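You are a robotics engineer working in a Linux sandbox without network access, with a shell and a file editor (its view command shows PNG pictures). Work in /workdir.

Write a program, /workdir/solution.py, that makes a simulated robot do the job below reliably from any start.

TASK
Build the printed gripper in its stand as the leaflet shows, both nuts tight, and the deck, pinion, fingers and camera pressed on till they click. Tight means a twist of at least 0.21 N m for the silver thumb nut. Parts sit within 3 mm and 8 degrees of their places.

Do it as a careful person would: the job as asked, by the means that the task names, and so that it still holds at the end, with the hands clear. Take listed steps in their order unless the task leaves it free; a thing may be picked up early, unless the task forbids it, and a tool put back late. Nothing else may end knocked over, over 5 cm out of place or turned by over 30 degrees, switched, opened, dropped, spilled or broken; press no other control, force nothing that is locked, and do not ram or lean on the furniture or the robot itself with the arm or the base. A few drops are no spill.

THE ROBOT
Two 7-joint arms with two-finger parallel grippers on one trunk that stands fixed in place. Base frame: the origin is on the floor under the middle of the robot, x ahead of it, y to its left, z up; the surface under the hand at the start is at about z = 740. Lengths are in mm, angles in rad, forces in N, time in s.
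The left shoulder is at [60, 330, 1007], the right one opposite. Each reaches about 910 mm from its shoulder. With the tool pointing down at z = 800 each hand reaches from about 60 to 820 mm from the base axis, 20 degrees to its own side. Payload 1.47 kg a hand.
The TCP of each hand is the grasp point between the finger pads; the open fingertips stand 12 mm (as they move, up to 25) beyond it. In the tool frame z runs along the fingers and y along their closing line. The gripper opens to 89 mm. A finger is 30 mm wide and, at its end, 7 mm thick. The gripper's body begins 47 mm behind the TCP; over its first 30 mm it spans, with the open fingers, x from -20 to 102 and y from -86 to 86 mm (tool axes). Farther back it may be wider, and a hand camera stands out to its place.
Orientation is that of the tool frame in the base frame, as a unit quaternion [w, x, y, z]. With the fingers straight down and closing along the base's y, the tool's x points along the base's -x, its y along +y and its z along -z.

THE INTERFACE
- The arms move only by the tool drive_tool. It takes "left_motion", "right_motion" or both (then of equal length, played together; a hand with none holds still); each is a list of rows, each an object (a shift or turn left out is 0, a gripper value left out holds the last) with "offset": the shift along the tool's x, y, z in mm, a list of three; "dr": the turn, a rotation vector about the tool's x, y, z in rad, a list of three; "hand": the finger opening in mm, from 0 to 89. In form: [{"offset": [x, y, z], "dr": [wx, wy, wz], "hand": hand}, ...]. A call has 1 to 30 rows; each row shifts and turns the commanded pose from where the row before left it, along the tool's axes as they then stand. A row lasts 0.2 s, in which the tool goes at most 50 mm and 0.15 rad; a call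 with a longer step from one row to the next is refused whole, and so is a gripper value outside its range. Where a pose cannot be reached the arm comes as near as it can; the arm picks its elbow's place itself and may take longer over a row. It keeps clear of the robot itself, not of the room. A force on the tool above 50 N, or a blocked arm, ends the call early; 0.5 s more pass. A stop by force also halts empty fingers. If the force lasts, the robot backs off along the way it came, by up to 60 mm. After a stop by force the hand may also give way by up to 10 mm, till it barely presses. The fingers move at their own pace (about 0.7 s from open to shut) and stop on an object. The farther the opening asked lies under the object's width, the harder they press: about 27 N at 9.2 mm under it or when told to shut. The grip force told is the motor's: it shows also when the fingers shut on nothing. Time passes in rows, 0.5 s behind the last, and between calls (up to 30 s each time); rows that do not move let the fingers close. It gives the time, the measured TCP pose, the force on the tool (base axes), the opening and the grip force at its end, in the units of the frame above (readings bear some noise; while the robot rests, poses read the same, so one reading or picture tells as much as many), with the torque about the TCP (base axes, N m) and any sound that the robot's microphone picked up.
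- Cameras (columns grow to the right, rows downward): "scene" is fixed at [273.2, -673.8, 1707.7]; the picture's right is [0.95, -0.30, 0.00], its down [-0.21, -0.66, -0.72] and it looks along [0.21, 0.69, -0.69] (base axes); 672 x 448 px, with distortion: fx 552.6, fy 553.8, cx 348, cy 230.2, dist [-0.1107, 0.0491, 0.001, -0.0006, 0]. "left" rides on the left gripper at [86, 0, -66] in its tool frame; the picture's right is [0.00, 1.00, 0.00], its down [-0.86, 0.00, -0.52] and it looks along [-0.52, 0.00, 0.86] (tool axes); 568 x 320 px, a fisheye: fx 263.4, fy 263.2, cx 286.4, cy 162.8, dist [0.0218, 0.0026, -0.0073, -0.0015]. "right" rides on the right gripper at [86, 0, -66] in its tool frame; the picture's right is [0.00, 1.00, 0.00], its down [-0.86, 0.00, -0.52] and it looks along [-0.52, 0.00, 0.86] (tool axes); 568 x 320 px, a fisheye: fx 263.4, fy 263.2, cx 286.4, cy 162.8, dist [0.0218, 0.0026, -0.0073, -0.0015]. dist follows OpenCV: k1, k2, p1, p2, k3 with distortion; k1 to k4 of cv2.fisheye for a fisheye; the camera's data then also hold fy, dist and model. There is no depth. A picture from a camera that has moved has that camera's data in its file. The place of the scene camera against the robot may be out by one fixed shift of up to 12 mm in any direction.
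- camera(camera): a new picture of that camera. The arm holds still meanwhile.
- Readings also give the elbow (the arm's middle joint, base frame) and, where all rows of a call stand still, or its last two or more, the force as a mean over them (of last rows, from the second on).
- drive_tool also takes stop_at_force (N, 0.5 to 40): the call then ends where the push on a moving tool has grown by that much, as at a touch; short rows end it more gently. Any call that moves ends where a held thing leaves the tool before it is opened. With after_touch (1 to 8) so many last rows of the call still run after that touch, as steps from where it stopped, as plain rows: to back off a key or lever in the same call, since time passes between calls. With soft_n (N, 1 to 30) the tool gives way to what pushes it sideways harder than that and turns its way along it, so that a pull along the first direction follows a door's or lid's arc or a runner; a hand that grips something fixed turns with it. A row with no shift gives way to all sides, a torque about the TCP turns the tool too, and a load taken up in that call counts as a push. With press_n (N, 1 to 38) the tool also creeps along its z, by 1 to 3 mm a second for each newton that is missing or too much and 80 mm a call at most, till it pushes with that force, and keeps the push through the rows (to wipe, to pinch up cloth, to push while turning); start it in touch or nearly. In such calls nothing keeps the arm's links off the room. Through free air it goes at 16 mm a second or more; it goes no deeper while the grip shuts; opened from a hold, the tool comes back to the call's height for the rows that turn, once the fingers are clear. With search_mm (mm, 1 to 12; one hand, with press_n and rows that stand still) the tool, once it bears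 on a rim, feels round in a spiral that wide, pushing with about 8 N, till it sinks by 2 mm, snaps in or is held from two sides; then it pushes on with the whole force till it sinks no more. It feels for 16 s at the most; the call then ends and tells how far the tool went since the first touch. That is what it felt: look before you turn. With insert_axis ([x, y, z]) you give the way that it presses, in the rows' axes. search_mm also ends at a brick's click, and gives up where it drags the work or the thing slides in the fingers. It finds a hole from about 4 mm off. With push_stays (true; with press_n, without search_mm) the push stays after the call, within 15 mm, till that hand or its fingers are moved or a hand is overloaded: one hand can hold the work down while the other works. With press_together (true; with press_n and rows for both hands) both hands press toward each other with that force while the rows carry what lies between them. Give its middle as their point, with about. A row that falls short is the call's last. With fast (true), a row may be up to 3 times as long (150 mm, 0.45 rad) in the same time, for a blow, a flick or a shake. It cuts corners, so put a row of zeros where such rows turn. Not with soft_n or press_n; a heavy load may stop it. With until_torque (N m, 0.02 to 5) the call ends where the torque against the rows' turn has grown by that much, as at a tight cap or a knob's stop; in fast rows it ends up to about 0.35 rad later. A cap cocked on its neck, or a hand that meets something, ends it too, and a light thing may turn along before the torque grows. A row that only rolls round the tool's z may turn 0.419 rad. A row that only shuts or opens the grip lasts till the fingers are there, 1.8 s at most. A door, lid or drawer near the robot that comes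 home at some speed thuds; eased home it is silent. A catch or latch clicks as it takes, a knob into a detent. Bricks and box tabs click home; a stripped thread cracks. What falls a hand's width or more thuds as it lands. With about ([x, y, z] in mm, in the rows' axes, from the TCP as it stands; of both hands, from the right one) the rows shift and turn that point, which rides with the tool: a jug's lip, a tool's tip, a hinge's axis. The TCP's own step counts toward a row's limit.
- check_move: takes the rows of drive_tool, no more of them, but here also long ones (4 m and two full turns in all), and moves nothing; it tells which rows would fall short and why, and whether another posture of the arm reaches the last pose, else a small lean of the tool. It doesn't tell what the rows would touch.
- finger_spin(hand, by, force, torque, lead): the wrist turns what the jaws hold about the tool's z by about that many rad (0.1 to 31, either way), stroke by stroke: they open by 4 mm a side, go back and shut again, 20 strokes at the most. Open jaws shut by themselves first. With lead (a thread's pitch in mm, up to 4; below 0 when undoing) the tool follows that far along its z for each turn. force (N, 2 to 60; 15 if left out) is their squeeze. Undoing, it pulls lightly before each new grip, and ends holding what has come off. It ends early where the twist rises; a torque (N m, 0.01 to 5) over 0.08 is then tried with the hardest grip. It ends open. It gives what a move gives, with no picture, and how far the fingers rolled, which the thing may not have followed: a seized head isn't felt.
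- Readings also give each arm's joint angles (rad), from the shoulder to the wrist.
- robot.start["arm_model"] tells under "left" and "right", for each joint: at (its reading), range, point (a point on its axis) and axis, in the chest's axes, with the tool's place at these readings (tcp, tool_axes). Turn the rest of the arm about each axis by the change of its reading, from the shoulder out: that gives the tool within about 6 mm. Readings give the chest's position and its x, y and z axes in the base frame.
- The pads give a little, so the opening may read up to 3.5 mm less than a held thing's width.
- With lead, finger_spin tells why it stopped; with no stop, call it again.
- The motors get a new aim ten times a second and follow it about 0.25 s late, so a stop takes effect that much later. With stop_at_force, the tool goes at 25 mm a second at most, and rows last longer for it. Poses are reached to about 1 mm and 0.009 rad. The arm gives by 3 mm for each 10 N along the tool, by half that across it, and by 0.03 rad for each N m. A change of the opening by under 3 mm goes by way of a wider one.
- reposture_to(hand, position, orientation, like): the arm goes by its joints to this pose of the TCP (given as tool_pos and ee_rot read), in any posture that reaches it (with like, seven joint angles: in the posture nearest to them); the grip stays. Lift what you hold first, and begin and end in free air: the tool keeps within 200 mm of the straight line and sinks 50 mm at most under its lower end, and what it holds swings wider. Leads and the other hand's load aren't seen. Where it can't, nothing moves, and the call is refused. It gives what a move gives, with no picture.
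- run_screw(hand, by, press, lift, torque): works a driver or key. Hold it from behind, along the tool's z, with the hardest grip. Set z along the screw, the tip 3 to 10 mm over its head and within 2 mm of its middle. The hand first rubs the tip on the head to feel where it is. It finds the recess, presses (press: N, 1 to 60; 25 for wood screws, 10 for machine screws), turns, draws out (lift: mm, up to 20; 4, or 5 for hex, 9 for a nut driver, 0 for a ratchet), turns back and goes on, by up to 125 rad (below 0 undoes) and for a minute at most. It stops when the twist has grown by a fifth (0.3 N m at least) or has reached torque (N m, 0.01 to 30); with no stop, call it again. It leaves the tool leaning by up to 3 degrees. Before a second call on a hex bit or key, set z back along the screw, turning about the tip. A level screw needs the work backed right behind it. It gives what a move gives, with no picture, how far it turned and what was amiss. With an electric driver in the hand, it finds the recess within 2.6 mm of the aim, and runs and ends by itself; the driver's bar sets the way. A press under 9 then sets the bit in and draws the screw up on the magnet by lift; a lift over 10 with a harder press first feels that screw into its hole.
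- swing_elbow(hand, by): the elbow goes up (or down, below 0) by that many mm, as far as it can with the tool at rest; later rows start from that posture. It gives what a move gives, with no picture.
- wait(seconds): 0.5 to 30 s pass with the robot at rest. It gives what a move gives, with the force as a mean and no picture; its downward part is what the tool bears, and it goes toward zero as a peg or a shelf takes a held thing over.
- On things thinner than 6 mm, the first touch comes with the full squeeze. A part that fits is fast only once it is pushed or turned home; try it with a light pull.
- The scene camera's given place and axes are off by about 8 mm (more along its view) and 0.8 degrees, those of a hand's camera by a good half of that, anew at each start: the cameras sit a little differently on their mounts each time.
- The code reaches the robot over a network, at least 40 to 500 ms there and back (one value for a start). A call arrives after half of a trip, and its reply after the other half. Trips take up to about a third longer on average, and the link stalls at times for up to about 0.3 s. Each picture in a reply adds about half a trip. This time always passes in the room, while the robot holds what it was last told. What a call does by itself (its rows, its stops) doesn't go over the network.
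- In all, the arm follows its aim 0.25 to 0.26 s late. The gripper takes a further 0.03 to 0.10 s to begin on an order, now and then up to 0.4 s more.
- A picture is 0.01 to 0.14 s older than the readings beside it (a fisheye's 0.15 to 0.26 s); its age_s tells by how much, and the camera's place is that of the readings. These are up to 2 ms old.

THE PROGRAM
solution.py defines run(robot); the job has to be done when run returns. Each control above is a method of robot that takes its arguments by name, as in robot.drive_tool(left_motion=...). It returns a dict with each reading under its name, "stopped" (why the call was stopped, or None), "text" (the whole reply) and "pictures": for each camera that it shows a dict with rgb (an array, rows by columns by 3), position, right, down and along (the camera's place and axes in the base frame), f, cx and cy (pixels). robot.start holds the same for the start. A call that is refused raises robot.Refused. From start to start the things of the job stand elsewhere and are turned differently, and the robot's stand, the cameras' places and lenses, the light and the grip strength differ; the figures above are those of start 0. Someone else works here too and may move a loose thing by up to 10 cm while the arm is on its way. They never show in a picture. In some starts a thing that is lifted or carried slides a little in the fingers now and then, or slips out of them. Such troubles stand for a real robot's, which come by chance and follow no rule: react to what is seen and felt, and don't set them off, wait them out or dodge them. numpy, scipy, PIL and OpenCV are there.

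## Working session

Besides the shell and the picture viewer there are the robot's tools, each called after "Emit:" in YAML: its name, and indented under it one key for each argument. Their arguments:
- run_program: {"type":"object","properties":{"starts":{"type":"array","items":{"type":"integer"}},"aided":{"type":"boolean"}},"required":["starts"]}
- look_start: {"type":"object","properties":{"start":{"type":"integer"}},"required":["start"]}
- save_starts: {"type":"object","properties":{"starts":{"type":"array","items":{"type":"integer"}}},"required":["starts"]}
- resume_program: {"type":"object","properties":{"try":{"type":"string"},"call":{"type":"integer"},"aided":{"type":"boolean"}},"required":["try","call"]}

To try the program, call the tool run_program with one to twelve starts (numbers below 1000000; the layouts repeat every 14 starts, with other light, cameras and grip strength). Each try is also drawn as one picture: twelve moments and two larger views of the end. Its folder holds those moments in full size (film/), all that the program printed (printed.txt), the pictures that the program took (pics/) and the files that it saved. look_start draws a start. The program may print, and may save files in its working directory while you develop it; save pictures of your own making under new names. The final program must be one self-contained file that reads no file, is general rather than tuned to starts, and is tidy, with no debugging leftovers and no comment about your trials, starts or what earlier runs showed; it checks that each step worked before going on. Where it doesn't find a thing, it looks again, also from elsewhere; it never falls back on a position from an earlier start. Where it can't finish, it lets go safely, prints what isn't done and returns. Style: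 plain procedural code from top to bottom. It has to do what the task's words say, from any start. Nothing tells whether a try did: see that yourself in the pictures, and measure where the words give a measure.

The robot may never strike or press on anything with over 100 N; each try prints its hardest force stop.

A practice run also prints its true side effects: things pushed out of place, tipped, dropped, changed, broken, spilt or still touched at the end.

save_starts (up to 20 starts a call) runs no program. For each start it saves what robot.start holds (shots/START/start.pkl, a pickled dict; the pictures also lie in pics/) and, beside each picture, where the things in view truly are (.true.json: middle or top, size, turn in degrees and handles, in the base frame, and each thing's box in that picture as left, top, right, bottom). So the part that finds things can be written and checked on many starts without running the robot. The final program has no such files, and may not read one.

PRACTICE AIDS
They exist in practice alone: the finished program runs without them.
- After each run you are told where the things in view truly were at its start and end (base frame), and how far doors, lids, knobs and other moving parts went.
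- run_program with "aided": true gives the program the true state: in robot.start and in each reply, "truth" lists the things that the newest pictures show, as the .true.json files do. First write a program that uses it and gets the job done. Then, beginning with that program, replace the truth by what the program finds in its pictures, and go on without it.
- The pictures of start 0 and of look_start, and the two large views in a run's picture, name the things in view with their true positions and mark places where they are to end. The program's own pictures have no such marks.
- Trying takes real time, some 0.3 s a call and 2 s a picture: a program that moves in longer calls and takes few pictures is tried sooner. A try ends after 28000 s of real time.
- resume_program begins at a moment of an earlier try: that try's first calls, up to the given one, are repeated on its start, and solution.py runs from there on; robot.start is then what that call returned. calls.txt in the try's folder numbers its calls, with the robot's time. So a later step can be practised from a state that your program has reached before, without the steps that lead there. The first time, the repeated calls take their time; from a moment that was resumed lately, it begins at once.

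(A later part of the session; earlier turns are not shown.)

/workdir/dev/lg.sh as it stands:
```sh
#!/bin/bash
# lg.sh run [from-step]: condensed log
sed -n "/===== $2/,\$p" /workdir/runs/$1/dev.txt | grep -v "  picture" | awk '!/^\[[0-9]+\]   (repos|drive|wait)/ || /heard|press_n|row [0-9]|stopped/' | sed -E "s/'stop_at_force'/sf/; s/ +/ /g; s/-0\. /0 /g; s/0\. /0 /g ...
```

Emit:
run_program:
  starts: [28,29,30,32,36,37,39,40,41]
  aided: true

```text
start 28: the program ran to its end; ended at 1658 s after 706 calls; force stops 0; side effects: none; picture: runs/024_start28/film.png
truly, at the start (base frame, mm): motor case middle [453.0, 391.0, 764.0], turned 92.0 degrees; stepper motor middle [681.0, 47.0, 770.0], turned -40.0 degrees; deck cover middle [756.0, 124.0, 756.0], turned -88.0 degrees; camera mast middle [766.0, -107.0, 773.0], turned -78.0 degrees; driver board middle [509.0, -21.0, 746.0], turned -180.0 degrees; toothed rack middle [559.0, 35.0, 759.0], turned 11.0 degrees; rubber tip middle [431.0, 187.0, 752.0], turned 28.0 degrees; toothed rack middle [486.0, 84.0, 759.0], turned 2.0 degrees; rubber tip middle [502.0, 270.0, 752.0], turned -103.0 degrees; slide deck middle [708.0, 379.0, 755.0], turned -84.0 degrees; pinion middle [429.0, 294.0, 751.0], turned 73.0 degrees; wrist camera middle [424.0, 98.0, 753.0], turned -171.0 degrees; gripper finger middle [569.0, 297.0, 769.0], turned -104.0 degrees; silver thumb nut middle [567.0, -14.0, 751.0], turned 158.0 degrees; gripper finger middle [408.0, -95.0, 769.0], turned -45.0 degrees; silver thumb nut middle [683.0, 112.0, 751.0], turned -18.0 degrees
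truly, at the end (base frame, mm): motor case middle [605.0, 140.0, 772.0], turned -90.0 degrees; deck cover middle [606.0, 140.0, 811.0], turned 89.0 degrees; camera mast middle [567.0, 140.0, 823.0], turned -92.0 degrees; driver board middle [641.0, 139.0, 813.0], turned -91.0 degrees; rubber tip middle [608.0, 160.0, 868.0], turned 90.0 degrees; rubber tip middle [603.0, 121.0, 868.0], turned -92.0 degrees; slide deck middle [603.0, 140.0, 805.0], turned -91.0 degrees; pinion middle [605.0, 140.0, 807.0], turned 147.0 degrees; wrist camera middle [567.0, 140.0, 856.0], turned -135.0 degrees; gripper finger middle [613.0, 113.0, 847.0], turned -92.0 degrees; silver thumb nut middle [605.0, 66.0, 825.0], turned 173.0 degrees; gripper finger middle [598.0, 168.0, 847.0], turned 89.0 degrees; silver thumb nut middle [606.0, 214.0, 825.0], turned -49.0 degrees; brown mailer left front ear middle [486.0, -484.0, 741.0], turned to -0.0 degrees (shut 90.0, open 0.0); address label middle [576.0, -285.0, 815.0], turned -90.0 degrees; brown mailer left inner wall middle [575.0, -406.0, 741.0], turned to 0.0 degrees (shut 90.0, open 0.0)
truly, parts that move: brown mailer left front ear turns from 90 (shut) to 0 (open) degrees: -0 at the start, -0 to -0 on the way, -0 at the end; brown mailer left inner wall turns from 90 (shut) to 0 (open) degrees: 0 at the start, 0 to 0 on the way, 0 at the end
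back rack: the rack does not sit in its place
undone []

start 29: the program ran to its end; ended at 1988 s after 788 calls; force stops 0; side effects: none; picture: runs/024_start29/film.png
truly, at the start (base frame, mm): motor case middle [483.0, 301.0, 764.0], turned 116.0 degrees; stepper motor middle [564.0, 354.0, 770.0], turned 4.0 degrees; deck cover middle [748.0, 122.0, 756.0], turned -96.0 degrees; camera mast middle [695.0, -92.0, 773.0], turned -76.0 degrees; driver board middle [471.0, -23.0, 746.0], turned -169.0 degrees; toothed rack middle [491.0, 408.0, 759.0], turned -46.0 degrees; rubber tip middle [555.0, 251.0, 752.0], turned 106.0 degrees; toothed rack middle [656.0, 70.0, 759.0], turned 137.0 degrees; rubber tip middle [665.0, 211.0, 752.0], turned 54.0 degrees; slide deck middle [715.0, 336.0, 755.0], turned 45.0 degrees; pinion middle [498.0, 118.0, 751.0], turned 91.0 degrees; wrist camera middle [588.0, 20.0, 753.0], turned -8.0 degrees; gripper finger middle [447.0, 200.0, 769.0], turned 69.0 degrees; silver thumb nut middle [500.0, 50.0, 751.0], turned 121.0 degrees; gripper finger middle [516.0, -228.0, 769.0], turned -154.0 degrees; silver thumb nut middle [648.0, -159.0, 751.0], turned -102.0 degrees
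truly, at the end (base frame, mm): deck cover middle [605.0, 139.0, 811.0], turned -90.0 degrees; camera mast middle [568.0, 139.0, 823.0], turned -90.0 degrees; driver board middle [641.0, 139.0, 813.0], turned -90.0 degrees; rubber tip middle [603.0, 121.0, 868.0], turned -89.0 degrees; rubber tip middle [608.0, 158.0, 868.0], turned 91.0 degrees; slide deck middle [603.0, 140.0, 805.0], turned -90.0 degrees; pinion middle [605.0, 140.0, 807.0], turned -179.0 degrees; wrist camera middle [568.0, 139.0, 856.0], turned 80.0 degrees; gripper finger middle [613.0, 113.0, 847.0], turned -89.0 degrees; silver thumb nut middle [606.0, 66.0, 825.0], turned 141.0 degrees; gripper finger middle [598.0, 166.0, 847.0], turned 91.0 degrees; silver thumb nut middle [605.0, 214.0, 825.0], turned -126.0 degrees; brown mailer left front ear middle [486.0, -484.0, 741.0], turned to -0.0 degrees (shut 90.0, open 0.0); address label middle [576.0, -285.0, 815.0], turned -90.0 degrees; brown mailer left inner wall middle [575.0, -406.0, 741.0], turned to 0.0 degrees (shut 90.0, open 0.0); brown mailer front wall middle [485.0, -600.0, 741.0], turned to 0.0 degrees (shut 90.0, open 0.0)
truly, parts that move: brown mailer left front ear turns from 90 (shut) to 0 (open) degrees: -0 at the start, -0 to -0 on the way, -0 at the end; brown mailer left inner wall turns from 90 (shut) to 0 (open) degrees: 0 at the start, 0 to 0 on the way, 0 at the end; brown mailer front wall turns from 90 (shut) to 0 (open) degrees: 0 at the start, 0 to 0 on the way, 0 at the end
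front rack: the rack does not sit in its place
undone []

start 30: the program ran to its end; ended at 1324 s after 584 calls; force stops 0; side effects: none; picture: runs/024_start30/film.png
truly, at the start (base frame, mm): motor case middle [400.0, 363.0, 764.0], turned -155.0 degrees; stepper motor middle [700.0, 533.0, 770.0], turned 150.0 degrees; deck cover middle [747.0, 135.0, 756.0], turned -91.0 degrees; camera mast middle [662.0, 83.0, 773.0], turned -81.0 degrees; driver board middle [444.0, 200.0, 746.0], turned -33.0 degrees; toothed rack middle [551.0, 475.0, 759.0], turned 65.0 degrees; rubber tip middle [436.0, 90.0, 752.0], turned -156.0 degrees; toothed rack middle [593.0, 382.0, 759.0], turned -137.0 degrees; rubber tip middle [330.0, 122.0, 752.0], turned -60.0 degrees; slide deck middle [734.0, 398.0, 755.0], turned -38.0 degrees; pinion middle [537.0, 176.0, 751.0], turned 17.0 degrees; wrist camera middle [645.0, -34.0, 753.0], turned -174.0 degrees; gripper finger middle [370.0, -18.0, 769.0], turned 2.0 degrees; silver thumb nut middle [475.0, 138.0, 751.0], turned 88.0 degrees; gripper finger middle [832.0, -85.0, 769.0], turned 171.0 degrees; silver thumb nut middle [589.0, 75.0, 751.0], turned -130.0 degrees
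truly, at the end (base frame, mm): motor case middle [605.0, 240.0, 772.0], turned -90.0 degrees; deck cover middle [606.0, 240.0, 811.0], turned -90.0 degrees; camera mast middle [568.0, 240.0, 823.0], turned -1.0 degrees; driver board middle [641.0, 240.0, 813.0], turned -90.0 degrees; rubber tip middle [604.0, 220.0, 868.0], turned 90.0 degrees; toothed rack middle [622.0, 230.0, 815.0], turned -90.0 degrees; rubber tip middle [607.0, 258.0, 868.0], turned 89.0 degrees; slide deck middle [603.0, 240.0, 805.0], turned -90.0 degrees; pinion middle [605.0, 239.0, 807.0], turned 149.0 degrees; wrist camera middle [568.0, 240.0, 856.0], turned -143.0 degrees; gripper finger middle [614.0, 212.0, 847.0], turned -90.0 degrees; silver thumb nut middle [605.0, 314.0, 825.0], turned 127.0 degrees; gripper finger middle [598.0, 266.0, 847.0], turned 90.0 degrees; silver thumb nut middle [605.0, 166.0, 825.0], turned -100.0 degrees; brown mailer left front ear middle [486.0, -384.0, 741.0], turned to -0.0 degrees (shut 90.0, open 0.0); brown mailer front wall middle [485.0, -500.0, 741.0], turned to 0.0 degrees (shut 90.0, open 0.0)
truly, parts that move: brown mailer left front ear turns from 90 (shut) to 0 (open) degrees: -0 at the start, -0 to -0 on the way, -0 at the end; brown mailer front wall turns from 90 (shut) to 0 (open) degrees: 0 at the start, 0 to 0 on the way, 0 at the end
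case: the case is not as it was
undone []

start 32: the program ran to its end; ended at 1464 s after 626 calls; force stops 0; side effects: none; picture: runs/024_start32/film.png
truly, at the start (base frame, mm): motor case middle [480.0, 154.0, 764.0], turned 152.0 degrees; stepper motor middle [485.0, 417.0, 770.0], turned 14.0 degrees; deck cover middle [753.0, 86.0, 756.0], turned -93.0 degrees; camera mast middle [662.0, -67.0, 773.0], turned -83.0 degrees; driver board middle [778.0, -51.0, 746.0], turned 2.0 degrees; toothed rack middle [420.0, 244.0, 759.0], turned 100.0 degrees; rubber tip middle [730.0, -149.0, 752.0], turned 117.0 degrees; toothed rack middle [591.0, 23.0, 759.0], turned 56.0 degrees; rubber tip middle [661.0, -175.0, 752.0], turned 175.0 degrees; slide deck middle [602.0, 321.0, 755.0], turned 68.0 degrees; pinion middle [733.0, 342.0, 751.0], turned -23.0 degrees; wrist camera middle [650.0, 52.0, 753.0], turned -137.0 degrees; gripper finger middle [574.0, -61.0, 769.0], turned 27.0 degrees; silver thumb nut middle [736.0, 210.0, 751.0], turned 177.0 degrees; gripper finger middle [480.0, -99.0, 769.0], turned 80.0 degrees; silver thumb nut middle [483.0, 18.0, 751.0], turned 96.0 degrees
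truly, at the end (base frame, mm): motor case middle [605.0, 140.0, 772.0], turned -90.0 degrees; deck cover middle [606.0, 140.0, 811.0], turned -90.0 degrees; camera mast middle [568.0, 139.0, 823.0], turned 0.0 degrees; driver board middle [642.0, 140.0, 813.0], turned -90.0 degrees; rubber tip middle [603.0, 120.0, 868.0], turned 90.0 degrees; rubber tip middle [608.0, 159.0, 868.0], turned -90.0 degrees; slide deck middle [603.0, 140.0, 805.0], turned -90.0 degrees; pinion middle [605.0, 140.0, 807.0], turned -120.0 degrees; wrist camera middle [568.0, 139.0, 856.0], turned -104.0 degrees; gripper finger middle [614.0, 113.0, 847.0], turned -91.0 degrees; silver thumb nut middle [605.0, 214.0, 825.0], turned -59.0 degrees; gripper finger middle [598.0, 166.0, 847.0], turned 90.0 degrees; silver thumb nut middle [606.0, 66.0, 825.0], turned 106.0 degrees; brown mailer left front ear middle [486.0, -484.0, 741.0], turned to -0.0 degrees (shut 90.0, open 0.0); address label middle [576.0, -285.0, 815.0], turned -90.0 degrees; brown mailer left inner wall middle [575.0, -406.0, 741.0], turned to 0.0 degrees (shut 90.0, open 0.0)
truly, parts that move: brown mailer left front ear turns from 90 (shut) to 0 (open) degrees: -0 at the start, -0 to -0 on the way, -0 at the end; brown mailer left inner wall turns from 90 (shut) to 0 (open) degrees: 0 at the start, 0 to 0 on the way, 0 at the end
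undone []

start 36: the program ran to its end; ended at 1439 s after 650 calls; force stops 0; side effects: none; picture: runs/024_start36/film.png
truly, at the start (base frame, mm): motor case middle [525.0, 357.0, 764.0], turned -149.0 degrees; stepper motor middle [530.0, 289.0, 770.0], turned -9.0 degrees; deck cover middle [785.0, 215.0, 756.0], turned -91.0 degrees; camera mast middle [712.0, -78.0, 773.0], turned -115.0 degrees; driver board middle [734.0, 71.0, 746.0], turned 40.0 degrees; toothed rack middle [456.0, 448.0, 759.0], turned 12.0 degrees; rubber tip middle [701.0, 240.0, 752.0], turned 61.0 degrees; toothed rack middle [601.0, 382.0, 759.0], turned -122.0 degrees; rubber tip middle [339.0, 109.0, 752.0], turned 118.0 degrees; slide deck middle [753.0, 411.0, 755.0], turned -102.0 degrees; pinion middle [658.0, 549.0, 751.0], turned -118.0 degrees; wrist camera middle [706.0, 170.0, 753.0], turned -90.0 degrees; gripper finger middle [424.0, 213.0, 769.0], turned 176.0 degrees; silver thumb nut middle [531.0, -66.0, 751.0], turned -85.0 degrees; gripper finger middle [612.0, 85.0, 769.0], turned 75.0 degrees; silver thumb nut middle [615.0, 135.0, 751.0], turned 0.0 degrees
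truly, at the end (base frame, mm): deck cover middle [606.0, 240.0, 811.0], turned -90.0 degrees; camera mast middle [568.0, 239.0, 823.0], turned -92.0 degrees; driver board middle [643.0, 239.0, 813.0], turned -90.0 degrees; rubber tip middle [603.0, 220.0, 868.0], turned 90.0 degrees; rubber tip middle [608.0, 260.0, 868.0], turned -90.0 degrees; slide deck middle [603.0, 239.0, 805.0], turned -90.0 degrees; pinion middle [605.0, 240.0, 807.0], turned -1.0 degrees; wrist camera middle [568.0, 239.0, 856.0], turned -59.0 degrees; gripper finger middle [598.0, 267.0, 847.0], turned 90.0 degrees; silver thumb nut middle [605.0, 313.0, 825.0], turned -61.0 degrees; gripper finger middle [613.0, 213.0, 847.0], turned -90.0 degrees; silver thumb nut middle [606.0, 165.0, 825.0], turned 2.0 degrees; brown mailer left front ear middle [486.0, -384.0, 741.0], turned to -0.0 degrees (shut 90.0, open 0.0); brown mailer front wall middle [485.0, -500.0, 741.0], turned to 0.0 degrees (shut 90.0, open 0.0); brown mailer left inner wall middle [575.0, -306.0, 741.0], turned to 0.0 degrees (shut 90.0, open 0.0); address label middle [576.0, -185.0, 815.0], turned -90.0 degrees
truly, parts that move: brown mailer left front ear turns from 90 (shut) to 0 (open) degrees: -0 at the start, -0 to -0 on the way, -0 at the end; brown mailer front wall turns from 90 (shut) to 0 (open) degrees: 0 at the start, 0 to 0 on the way, 0 at the end; brown mailer left inner wall turns from 90 (shut) to 0 (open) degrees: 0 at the start, 0 to 0 on the way, 0 at the end
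undone []

start 37: the program ran to its end; ended at 1954 s after 871 calls; force stops 0; side effects: none; picture: runs/024_start37/film.png
truly, at the start (base frame, mm): motor case middle [562.0, 345.0, 764.0], turned 14.0 degrees; stepper motor middle [396.0, 30.0, 770.0], turned 8.0 degrees; deck cover middle [766.0, 209.0, 756.0], turned -94.0 degrees; camera mast middle [756.0, -121.0, 773.0], turned -76.0 degrees; driver board middle [653.0, 256.0, 746.0], turned 123.0 degrees; toothed rack middle [501.0, 378.0, 759.0], turned -81.0 degrees; rubber tip middle [507.0, 245.0, 752.0], turned 6.0 degrees; toothed rack middle [432.0, 270.0, 759.0], turned 142.0 degrees; rubber tip middle [505.0, 78.0, 752.0], turned 93.0 degrees; slide deck middle [726.0, 434.0, 755.0], turned 18.0 degrees; pinion middle [428.0, 197.0, 751.0], turned -146.0 degrees; wrist camera middle [688.0, 156.0, 753.0], turned 61.0 degrees; gripper finger middle [781.0, -221.0, 769.0], turned 14.0 degrees; silver thumb nut middle [439.0, 105.0, 751.0], turned -126.0 degrees; gripper finger middle [324.0, 67.0, 769.0], turned -144.0 degrees; silver thumb nut middle [518.0, 167.0, 751.0], turned 57.0 degrees
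truly, at the end (base frame, mm): motor case middle [605.0, 140.0, 772.0], turned -90.0 degrees; stepper motor middle [605.0, 140.0, 783.0], turned -1.0 degrees; deck cover middle [605.0, 139.0, 811.0], turned -91.0 degrees; camera mast middle [567.0, 139.0, 823.0], turned -90.0 degrees; driver board middle [643.0, 139.0, 813.0], turned -90.0 degrees; rubber tip middle [608.0, 159.0, 868.0], turned -89.0 degrees; rubber tip middle [602.0, 121.0, 868.0], turned -90.0 degrees; slide deck middle [603.0, 140.0, 805.0], turned -90.0 degrees; pinion middle [605.0, 140.0, 807.0], turned -61.0 degrees; wrist camera middle [567.0, 139.0, 856.0], turned 58.0 degrees; gripper finger middle [598.0, 167.0, 847.0], turned 91.0 degrees; silver thumb nut middle [605.0, 214.0, 828.0], turned 172.0 degrees; gripper finger middle [613.0, 113.0, 847.0], turned -91.0 degrees; silver thumb nut middle [605.0, 66.0, 825.0], turned 51.0 degrees; brown mailer left front ear middle [486.0, -484.0, 741.0], turned to -0.0 degrees (shut 90.0, open 0.0); address label middle [576.0, -285.0, 815.0], turned -90.0 degrees
truly, parts that move: brown mailer left front ear turns from 90 (shut) to 0 (open) degrees: -0 at the start, -0 to -0 on the way, -0 at the end
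left nut: the fingers did not shut on the nut
left nut: the nut does not sit in its place
left nut: the nut is stuck on the gripper
left nut: no nut was seen
left nut: no nut was seen
left nut: no nut was seen
left nut: no nut was seen
FAILED the left nut could not be put in
undone ['left nut']

start 39: the program ran to its end; ended at 1979 s after 842 calls; force stops 0; side effects: none; picture: runs/024_start39/film.png
truly, at the start (base frame, mm): motor case middle [546.0, 182.0, 764.0], turned 97.0 degrees; stepper motor middle [638.0, 251.0, 770.0], turned 158.0 degrees; deck cover middle [799.0, 101.0, 756.0], turned -106.0 degrees; camera mast middle [835.0, -139.0, 773.0], turned -106.0 degrees; driver board middle [435.0, 10.0, 746.0], turned 133.0 degrees; toothed rack middle [389.0, 416.0, 759.0], turned 178.0 degrees; rubber tip middle [555.0, 110.0, 752.0], turned 176.0 degrees; toothed rack middle [652.0, 30.0, 759.0], turned 24.0 degrees; rubber tip middle [601.0, -26.0, 752.0], turned 21.0 degrees; slide deck middle [780.0, 296.0, 755.0], turned 83.0 degrees; pinion middle [682.0, 381.0, 751.0], turned -91.0 degrees; wrist camera middle [570.0, -160.0, 753.0], turned -110.0 degrees; gripper finger middle [749.0, -131.0, 769.0], turned 59.0 degrees; silver thumb nut middle [717.0, 21.0, 751.0], turned 162.0 degrees; gripper finger middle [542.0, 18.0, 769.0], turned 68.0 degrees; silver thumb nut middle [647.0, -130.0, 751.0], turned 113.0 degrees
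truly, at the end (base frame, mm): deck cover middle [655.0, 140.0, 811.0], turned -89.0 degrees; camera mast middle [617.0, 139.0, 823.0], turned -89.0 degrees; driver board middle [693.0, 140.0, 813.0], turned -90.0 degrees; rubber tip middle [653.0, 121.0, 868.0], turned 89.0 degrees; toothed rack middle [671.0, 130.0, 815.0], turned -89.0 degrees; rubber tip middle [658.0, 159.0, 868.0], turned 92.0 degrees; slide deck middle [653.0, 140.0, 805.0], turned -90.0 degrees; pinion middle [655.0, 140.0, 807.0], turned -122.0 degrees; wrist camera middle [617.0, 139.0, 856.0], turned -56.0 degrees; gripper finger middle [647.0, 167.0, 847.0], turned 91.0 degrees; silver thumb nut middle [656.0, 66.0, 825.0], turned -173.0 degrees; gripper finger middle [663.0, 113.0, 847.0], turned -90.0 degrees; silver thumb nut middle [655.0, 214.0, 825.0], turned 78.0 degrees; brown mailer left front ear middle [536.0, -484.0, 741.0], turned to -0.0 degrees (shut 90.0, open 0.0); address label middle [626.0, -285.0, 815.0], turned -90.0 degrees; brown mailer front wall middle [535.0, -600.0, 741.0], turned to 0.0 degrees (shut 90.0, open 0.0)
truly, parts that move: brown mailer left front ear turns from 90 (shut) to 0 (open) degrees: -0 at the start, -0 to -0 on the way, -0 at the end; brown mailer front wall turns from 90 (shut) to 0 (open) degrees: 0 at the start, 0 to 0 on the way, 0 at the end
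case: the case slipped out of the fingers
front rack: the rack slipped out of the fingers
front rack: the rack slipped out of the fingers
undone []

start 40: the program ran to its end; ended at 1804 s after 887 calls; force stops 0; side effects: none; picture: runs/024_start40/film.png
truly, at the start (base frame, mm): motor case middle [501.0, 310.0, 764.0], turned 65.0 degrees; stepper motor middle [375.0, 402.0, 770.0], turned 77.0 degrees; deck cover middle [720.0, 97.0, 756.0], turned -84.0 degrees; camera mast middle [719.0, -101.0, 773.0], turned -103.0 degrees; driver board middle [538.0, -116.0, 746.0], turned 119.0 degrees; toothed rack middle [563.0, 398.0, 759.0], turned -134.0 degrees; rubber tip middle [473.0, 82.0, 752.0], turned -22.0 degrees; toothed rack middle [459.0, 191.0, 759.0], turned -11.0 degrees; rubber tip middle [408.0, 55.0, 752.0], turned 65.0 degrees; slide deck middle [755.0, 377.0, 755.0], turned -84.0 degrees; pinion middle [779.0, 243.0, 751.0], turned -106.0 degrees; wrist camera middle [534.0, 32.0, 753.0], turned 36.0 degrees; gripper finger middle [732.0, -204.0, 769.0], turned 179.0 degrees; silver thumb nut middle [538.0, 230.0, 751.0], turned -10.0 degrees; gripper finger middle [475.0, -203.0, 769.0], turned 67.0 degrees; silver thumb nut middle [651.0, 239.0, 751.0], turned -152.0 degrees
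truly, at the end (base frame, mm): motor case middle [605.0, 140.0, 772.0], turned -91.0 degrees; deck cover middle [605.0, 141.0, 811.0], turned 89.0 degrees; camera mast middle [567.0, 141.0, 823.0], turned -2.0 degrees; driver board middle [641.0, 139.0, 813.0], turned -91.0 degrees; rubber tip middle [603.0, 121.0, 868.0], turned 88.0 degrees; toothed rack middle [621.0, 130.0, 815.0], turned -91.0 degrees; rubber tip middle [608.0, 158.0, 868.0], turned 89.0 degrees; slide deck middle [603.0, 140.0, 805.0], turned -91.0 degrees; pinion middle [605.0, 140.0, 807.0], turned -1.0 degrees; wrist camera middle [567.0, 141.0, 856.0], turned 36.0 degrees; gripper finger middle [597.0, 166.0, 847.0], turned 89.0 degrees; silver thumb nut middle [604.0, 66.0, 825.0], turned -2.0 degrees; gripper finger middle [613.0, 112.0, 847.0], turned -92.0 degrees; silver thumb nut middle [606.0, 214.0, 825.0], turned -31.0 degrees; brown mailer left front ear middle [486.0, -484.0, 741.0], turned to -0.0 degrees (shut 90.0, open 0.0); address label middle [576.0, -285.0, 815.0], turned -90.0 degrees
truly, parts that move: brown mailer left front ear turns from 90 (shut) to 0 (open) degrees: -0 at the start, -0 to -0 on the way, -0 at the end
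deck: the deck slipped out of the fingers
left tip: the tip slipped out of the fingers
mast: the mast slipped out of the fingers
undone []

start 41: the program ran to its end; ended at 1604 s after 749 calls; force stops 0; side effects: none; picture: runs/024_start41/film.png
truly, at the start (base frame, mm): motor case middle [600.0, 379.0, 764.0], turned 57.0 degrees; stepper motor middle [547.0, 156.0, 770.0], turned -28.0 degrees; deck cover middle [824.0, 70.0, 756.0], turned -80.0 degrees; camera mast middle [711.0, 33.0, 773.0], turned -119.0 degrees; driver board middle [737.0, -73.0, 746.0], turned -127.0 degrees; toothed rack middle [671.0, 454.0, 759.0], turned -162.0 degrees; rubber tip middle [483.0, 203.0, 752.0], turned -49.0 degrees; toothed rack middle [613.0, 469.0, 759.0], turned 104.0 degrees; rubber tip middle [617.0, 300.0, 752.0], turned -137.0 degrees; slide deck middle [814.0, 404.0, 755.0], turned -100.0 degrees; pinion middle [521.0, 306.0, 751.0], turned 85.0 degrees; wrist camera middle [798.0, -147.0, 753.0], turned -76.0 degrees; gripper finger middle [432.0, 316.0, 769.0], turned 104.0 degrees; silver thumb nut middle [636.0, 29.0, 751.0], turned -20.0 degrees; gripper finger middle [605.0, 86.0, 769.0], turned 26.0 degrees; silver thumb nut middle [556.0, 217.0, 751.0], turned -94.0 degrees
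truly, at the end (base frame, mm): deck cover middle [655.0, 189.0, 811.0], turned 89.0 degrees; camera mast middle [617.0, 190.0, 823.0], turned -92.0 degrees; driver board middle [693.0, 189.0, 813.0], turned -90.0 degrees; rubber tip middle [658.0, 209.0, 868.0], turned 89.0 degrees; rubber tip middle [652.0, 169.0, 868.0], turned 91.0 degrees; slide deck middle [652.0, 190.0, 805.0], turned -90.0 degrees; pinion middle [655.0, 190.0, 807.0], turned -1.0 degrees; wrist camera middle [617.0, 190.0, 856.0], turned -77.0 degrees; gripper finger middle [647.0, 217.0, 847.0], turned 89.0 degrees; silver thumb nut middle [654.0, 116.0, 825.0], turned 41.0 degrees; gripper finger middle [662.0, 162.0, 847.0], turned -89.0 degrees; silver thumb nut middle [656.0, 264.0, 825.0], turned -101.0 degrees; brown mailer left front ear middle [536.0, -434.0, 741.0], turned to -0.0 degrees (shut 90.0, open 0.0); brown mailer front wall middle [535.0, -550.0, 741.0], turned to 0.0 degrees (shut 90.0, open 0.0); address label middle [626.0, -235.0, 815.0], turned -90.0 degrees; brown mailer left inner wall middle [625.0, -356.0, 741.0], turned to 0.0 degrees (shut 90.0, open 0.0)
truly, parts that move: brown mailer left front ear turns from 90 (shut) to 0 (open) degrees: -0 at the start, -0 to -0 on the way, -0 at the end; brown mailer front wall turns from 90 (shut) to 0 (open) degrees: 0 at the start, 0 to 0 on the way, 0 at the end; brown mailer left inner wall turns from 90 (shut) to 0 (open) degrees: 0 at the start, 0 to 0 on the way, 0 at the end
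front rack: the fingers did not shut on the rack
right nut: the fingers did not shut on the nut
undone []
```

```bash
cd /workdir; ls; ls runs | tail -20; dev/lg.sh 024_start37 "left nut" 260 | head -120
```

```text
__pycache__
dev
pics
runs
shots
solution.py
src
start0
tmp
022_start22
022_start24
023_start20
023_start21
023_start22
023_start23
023_start25
023_start26
023_start27
023_start28
023_start29
024_start28
024_start29
024_start30
024_start32
024_start36
024_start37
024_start39
024_start40
024_start41
[296] ===== left nut
[301] inspect nut 0.58 [438. 105.] lean 0 moved 0.6
[306] PRINT left nut: the fingers did not shut on the nut
[306] TRUTH [('nut', [428.0, 175.0, 751.0], 0), ('nut', [604.0, 66.0, 825.0], 0)]
[341] found 2s [('board', [474.0, -10.0], 90, 0.75), ('mast', [755.0, -120.0], 0, 0.68), ('camera', [686.0, 156.0], 0, 0.66), ('tip', [503.0, 78.0], 0, 0.66), ('tip', [506.0, 246.0], 0, 0.66), ('finger', [323.0, 67.0], 0, 0.6), ('finger', [780.0, -221.0], 0, 0
[351] study nut 5s 0.53 [426. 176. 752.] lean 0 TRUE [([428.0, 175.0, 751.0], 0), ([604.0, 66.0, 825.0], 0)]
[355] inspect nut 0.56 [426. 175.] lean 0 moved 0.9
[364] line_up [-0.4 -0.8 -0.3]
[367] drive l n=17 {sf: 5} [606.9, 214.5, 853.3] F [-0.3, -0.6, 0.2] M [0.01, -0.03, -0.01] w 27.7 19.0 row 11: TOUCH 
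[367] off [0.7 0.5 5.4]
[369] is_caught False 0.3 [('left_force', [-0.1, 0.5, -0.5]), ('left_mean force', [0.0, 0.3, -0.36]), ('left_finger_force', 18.8)]
[369] off [ 0.9 0 11.6]
[372] drive l n=17 {sf: 5} [607.1, 214.5, 853.5] F [0.4, 0.3, 1.9] M [0.02, -0.02, -0.02] w 27.7 18.5 row 11: TOUCH 
[372] off [0.9 0.5 5.6]
[374] is_caught False 0.3 [('left_force', [0.1, -0.2, -0.2]), ('left_mean force', [0.08, -0.12, -0.21]), ('left_finger_force', 18.8)]
[374] off [-0.1 0.5 10.9]
[377] drive l n=17 {sf: 5} [607.1, 214.7, 853.5] F [0.3, -0.6, 1.1] M [-0.01, -0.01, -0.01] w 27.7 18.3 row 10: TOUCH 
[377] off [0.9 0.7 5.6]
[379] finge l n=0 {'by': 31, 'force': 15, 'torque': 0.3, 'lead': 1.0} [605.3, 215.0, 850.9] F [-0.1, 0.2, 0.4] M [0.01, 0.01, -0.03] w 41.5 0.0 fingers rolled=19.199 | strokes=7
[380] finge l n=0 {'by': 31, 'force': 15, 'torque': 0.3, 'lead': 1.0} [604.6, 214.4, 848.1] F [-0.6, -0.1, 0.9] M [-0.03, -0.02, 0.01] w 41.5 0.1 fingers rolled=15.708 | strokes=6
[381] finge l n=0 {'by': 31, 'force': 15, 'torque': 0.3, 'lead': 1.0} [605.7, 214.9, 847.6] F [-0.3, 0.6, -0.2] M [-0.02, 0.02, -0.04] w 41.5 0.1 it turns too hard, or the strokes slip, at about 0.28 N m fingers rolled=3.665 | strokes=4
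[383] finge l n=0 {'by': -31, 'force': 40, 'torque': 0.6, 'lead': -1.0} [604.1, 214.2, 851.0] F [0.3, 0.1, 0.7] M [0.06, 0.0, 0.0] w 41.5 0.0 fingers rolled=-16.93 | strokes=6
[385] tighten False
[395] seen_at [0.2 0.1 0 ] 0.51
[395] PRINT left nut: the nut does not sit in its place
[395] TRUTH [('nut', [605.0, 214.0, 828.0], 0), ('nut', [606.0, 66.0, 825.0], 0)]
[430] found 12s [('board', [474.0, -9.0], 90, 0.67), ('tip', [505.0, 246.0], 0, 0.65), ('camera', [686.0, 157.0], 0, 0.64), ('mast', [755.0, -121.0], 0, 0.64), ('tip', [503.0, 78.0], 0, 0.64), ('block', [746.0, -90.0], 0, 0.61), ('finger', [780.0, -221.0], 0, 
[441] study nut 6s 0.05 [ 590 -327. 752.] lean 180 TRUE [([605.0, 214.0, 828.0], 0), ([606.0, 66.0, 825.0], 0)]
[461] find_fallen 41s [(np.float64(0.48), array([603., 215., 828.]), 'lean', 2)] TRUE [([605.0, 214.0, 828.0], 0), ([606.0, 66.0, 825.0], 0)]
[461] plan_fetch nut 1s ('left', 'tilt', 2, 'w', 28, 'to', array([410., 60.]), 'lean', 0)
[465] inspect nut 0.54 [604. 215.] lean 3 moved 0.3
[473] is_caught True 0 [('left_force', [-0.4, 1.8, 3.8]), ('left_finger_force', 20.1)]
[474] PRINT left nut: the nut is stuck on the gripper
[474] TRUTH [('nut', [605.0, 214.0, 828.0], 0), ('nut', [605.0, 66.0, 825.0], 0)]
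[510] found 1s [('board', [474.0, -10.0], 90, 0.75), ('mast', [755.0, -121.0], 0, 0.68), ('tip', [506.0, 246.0], 0, 0.68), ('tip', [503.0, 78.0], 0, 0.66), ('camera', [686.0, 156.0], 0, 0.65), ('finger', [780.0, -221.0], 0, 0.62), ('block', [746.0, -90.0], 0, 
[510] PRINT left nut: no nut was seen
[510] TRUTH [('nut', [605.0, 214.0, 828.0], 0), ('nut', [605.0, 66.0, 825.0], 0)]
[545] found 1s [('mast', [755.0, -121.0], 0, 0.69), ('camera', [686.0, 156.0], 0, 0.67), ('board', [474.0, -9.0], 90, 0.67), ('tip', [505.0, 246.0], 0, 0.65), ('tip', [503.0, 78.0], 0, 0.65), ('block', [746.0, -90.0], 0, 0.61), ('finger', [322.0, 67.0], 0, 0.5
[545] PRINT left nut: no nut was seen
[545] TRUTH [('nut', [605.0, 214.0, 828.0], 0), ('nut', [605.0, 66.0, 825.0], 0)]
[580] found 1s [('board', [474.0, -10.0], 90, 0.75), ('mast', [755.0, -121.0], 0, 0.68), ('tip', [503.0, 78.0], 0, 0.67), ('camera', [686.0, 156.0], 0, 0.65), ('tip', [506.0, 246.0], 0, 0.65), ('block', [746.0, -90.0], 0, 0.62), ('finger', [780.0, -221.0], 0, 
[580] PRINT left nut: no nut was seen
[580] TRUTH [('nut', [605.0, 214.0, 828.0], 0), ('nut', [605.0, 66.0, 825.0], 0)]
[615] found 1s [('board', [474.0, -10.0], 90, 0.67), ('camera', [686.0, 157.0], 0, 0.66), ('mast', [755.0, -121.0], 0, 0.65), ('tip', [505.0, 246.0], 0, 0.65), ('block', [746.0, -90.0], 0, 0.63), ('tip', [503.0, 78.0], 0, 0.62), ('finger', [780.0, -221.0], 0, 
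[615] PRINT left nut: no nut was seen
[615] TRUTH [('nut', [605.0, 214.0, 828.0], 0), ('nut', [605.0, 66.0, 825.0], 0)]
[615] PRINT FAILED the left nut could not be put in
[615] TRUTH [('nut', [605.0, 214.0, 828.0], 0), ('nut', [605.0, 66.0, 825.0], 0)]
[619] ===== right finger
[623] inspect finger 0.67 [323. 68.] lean 0 moved 1.0
[632] line_up [-0.5 -0.5 0 ]
[635] drive l n=26 {sf: 5} [614.4, 114.9, 846.9] F [-0.2, -0.1, 0.7] M [0.02, -0.01, 0.04] w 34.8 20.3 row 23: TOUCH heard=snap
[635] off [-0.1 0.2 0 ]
[639] seen_at [-0.5 -1. -0.9] 0.7
[639] truth finger [361.8 176.6 28.7] yaw 104.0 tilt 0 [740.0, 798.0]
[639] truth finger [ 26.5 9.1 106.7] yaw -0.0 tilt 2 [818.0, 877.0]
[639] CHECKPOINT rightfinger cpu 238s 244 MB 07:03:09
[639] ===== left finger
[639] plan_fetch finger 1s ('right', 'tilt', 15, 'w', 15.8, 'to', array([410., 60.]), 'lean', 0)
[644] inspect finger 0.8 [ 780 -221.] lean 0 moved 0.1
[655] drive r n=12 {sf: 3} [398.6, 49.6, 799.4] F [0.3, 0.2, 1.0] M [0.01, -0.02, -0.01] w 16.0 21.2 row 10 (right hand): TOUCH 
[662] inspect finger 0.71 [409. 60.] lean 0 moved 0.6
[672] line_up [ 0.3 0.3 0 ]
[675] drive l n=26 {sf: 5} [595.7, 168.6, 847.2] F [-0.3, 0.1, 0.0] M [0.03, -0.01, -0.01] w 34.8 19.7 row 23: TOUCH heard=snap
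[675] off [ 0.2 -0.2 0.5]
[679] seen_at [-0.1 -0.2 0.4] 0.73
[679] truth finger [-28.5 -7.8 107.7] yaw -179.0 tilt 0 [818.0, 877.0]
[679] truth finger [ 26.5 9.1 106.7] yaw -1.0 tilt 2 [818.0, 877.0]
[679] CHECKPOINT leftfinger cpu 245s 254 MB 07:04:38
[679] ===== right tip
[684] inspect tip 0.75 [504. 78.] lean 0 moved 1.2
[694] line_up [ 0 -1. 0.2]
[697] drive l n=30 {sf: 5} [604.1, 121.8, 906.8] F [-0.9, -0.2, 0.8] M [0.01, 0.0, -0.02] w 17.0 21.3 row 11: TOUCH 
[697] off [ 0.3 -0.4 19.8]
[698] drive l n=7 {'press_n': 10, 'soft_n': 2} [604.1, 121.8, 887.3] F [0.5, -0.5, 0.5] M [0.01, 0.0, -0.01] w 17.0 20.7 
[699] off [ 0.6 -0.6 0.4]
[710] seen_at [ 0 -0.2 -0.1] 0.67
[710] is_astray tip False 5s 3 0.59 0.62 [ 0.2 0.5 1.1 -0.2 0.6 0.1]
[710] truth tip [-104.6 -96.7 11.7] yaw 96.0 tilt 0 [740.0, 765.0]
[710] truth tip [ 18.5 -0.9 127.7] yaw -1.0 tilt 2 [855.0, 881.0]
[710] CHECKPOINT righttip cpu 257s 254 MB 07:05:51
[710] ===== left tip
[715] inspect tip 0.75 [506. 246.] lean 0 moved 0.8
[724] line_up [-0.7 1.9 0 ]
[727] drive l n=30 {sf: 5} [607.8, 160.8, 907.6] F [-0.3, -0.3, -0.5] M [-0.02, 0.0, 0.03] w 23.2 21.1 row 12: TOUCH 
[727] off [ 0.7 0 19.6]
[728] drive l n=7 {'press_n': 10, 'soft_n': 2} [608.5, 160.3, 888.1] F [-0.1, 1.2, 9.6] M [-0.01, 0.14, 0.01] w 23.2 21.0 
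[729] off [ 1.2 -0.5 0.5]
[740] seen_at [ 0.5 -0.1 -1. ] 0.73
[740] is_astray tip False 4s 3 0.65 0.69 [ 1.2 0.1 1.2 -1. 0 -0.6]
[740] truth tip [-19.5 3.1 127.7] yaw 1.0 tilt 2 [855.0, 881.0]
[740] truth tip [ 18.5 -0.9 127.7] yaw -1.0 tilt 2 [855.0, 881.0]
[740] CHECKPOINT lefttip cpu 268s 254 MB 07:06:57
[740] ===== board
[745] inspect board 0.81 [475. -10.] lean 90 moved 0.9
[753] LOST reposture_to reposture_to was refused: it found no way there; nothing moved None [331.4, 289.0, 999.4] [475.9, -11.4, 899.4] 1744.9
[773] line_up [ 0.2 -0.2 -0.1]
[776] drive l n=23 {sf: 5} [653.3, 139.3, 852.6] F [-0.5, 1.5, 1.3] M [-0.02, 0.09, -0.02] w 36.0 19.9 row 11: TOUCH 
[776] off [ 1.1 -0.9 10.8]
[777] drive l n=7 {'press_n': 10, 'soft_n': 2} [652.9, 140.0, 842.4] F [-0.8, 0.1, 3.1] M [0.01, 0.04, -0.02] w 36.0 20.1 
[778] off [ 0.3 -0.2 0.9]
[790] seen_at [0 1.1 -1.2] 0.47
[790] is_astray board False 6s 3 0.27 0.52 [ 0.1 1.7 -0.3 -0.7 -0.4 0.9]
[790] truth board [ 0.6 39.1 72.7] yaw -0.0 tilt 3 [793.0, 833.0]
[790] CHECKPOINT board cpu 289s 254 MB 07:09:07
[790] ===== mast
[790] plan_fetch mast 1s ('right', 'tilt', 15, 'w', 12, 'to', array([490., 20.]), 'lean', 0)
[795] inspect mast 0.8 [ 755. -122.] lean 0 moved 1.0
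[806] drive r n=12 {sf: 3} [487.0, 18.6, 792.8] F [-0.2, 0.2, 1.3] M [-0.02, 0.01, -0.01] w 11.9 20.0 row 9 (right hand): TOUCH 
[813] inspect mast 0.66 [488. 21.] lean 0 moved 1.7
[822] line_up [ 0.5 -0.3 0.1]
[825] drive l n=23 {sf: 5} [561.0, 139.8, 865.1] F [-0.3, -1.2, 0.0] M [0.02, 0.01, 0.02] w 12.0 20.3 row 10: TOUCH 
[825] off [ 0.3 -0.6 11. ]
[826] drive l n=7 {'press_n': 10, 'soft_n': 2} [560.5, 139.6, 861.3] F [0.7, -0.7, 1.3] M [0.04, 0.09, -0.02] w 12.0 20.8 
[827] off [-0.1 -0.7 7.3]
[828] drive l n=7 {'press_n': 10, 'soft_n': 2} [560.1, 139.5, 853.2] F [-2.2, 0.2, 9.4] M [0.01, -0.02, 0.04] w 12.0 21.1 
[829] off [0 -1.1 -0.6]
[840] seen_at [ 0.2 -0.1 -0.8] 0.69
[840] is_astray mast False 5s 3 0.58 0.58 [ 0.3 -0.1 -0.3 -0.3 -0.6 -0.7]
[840] truth mast [ 0.5 -36.9 82.7] yaw -1.0 tilt 0 [793.0, 852.0]
```

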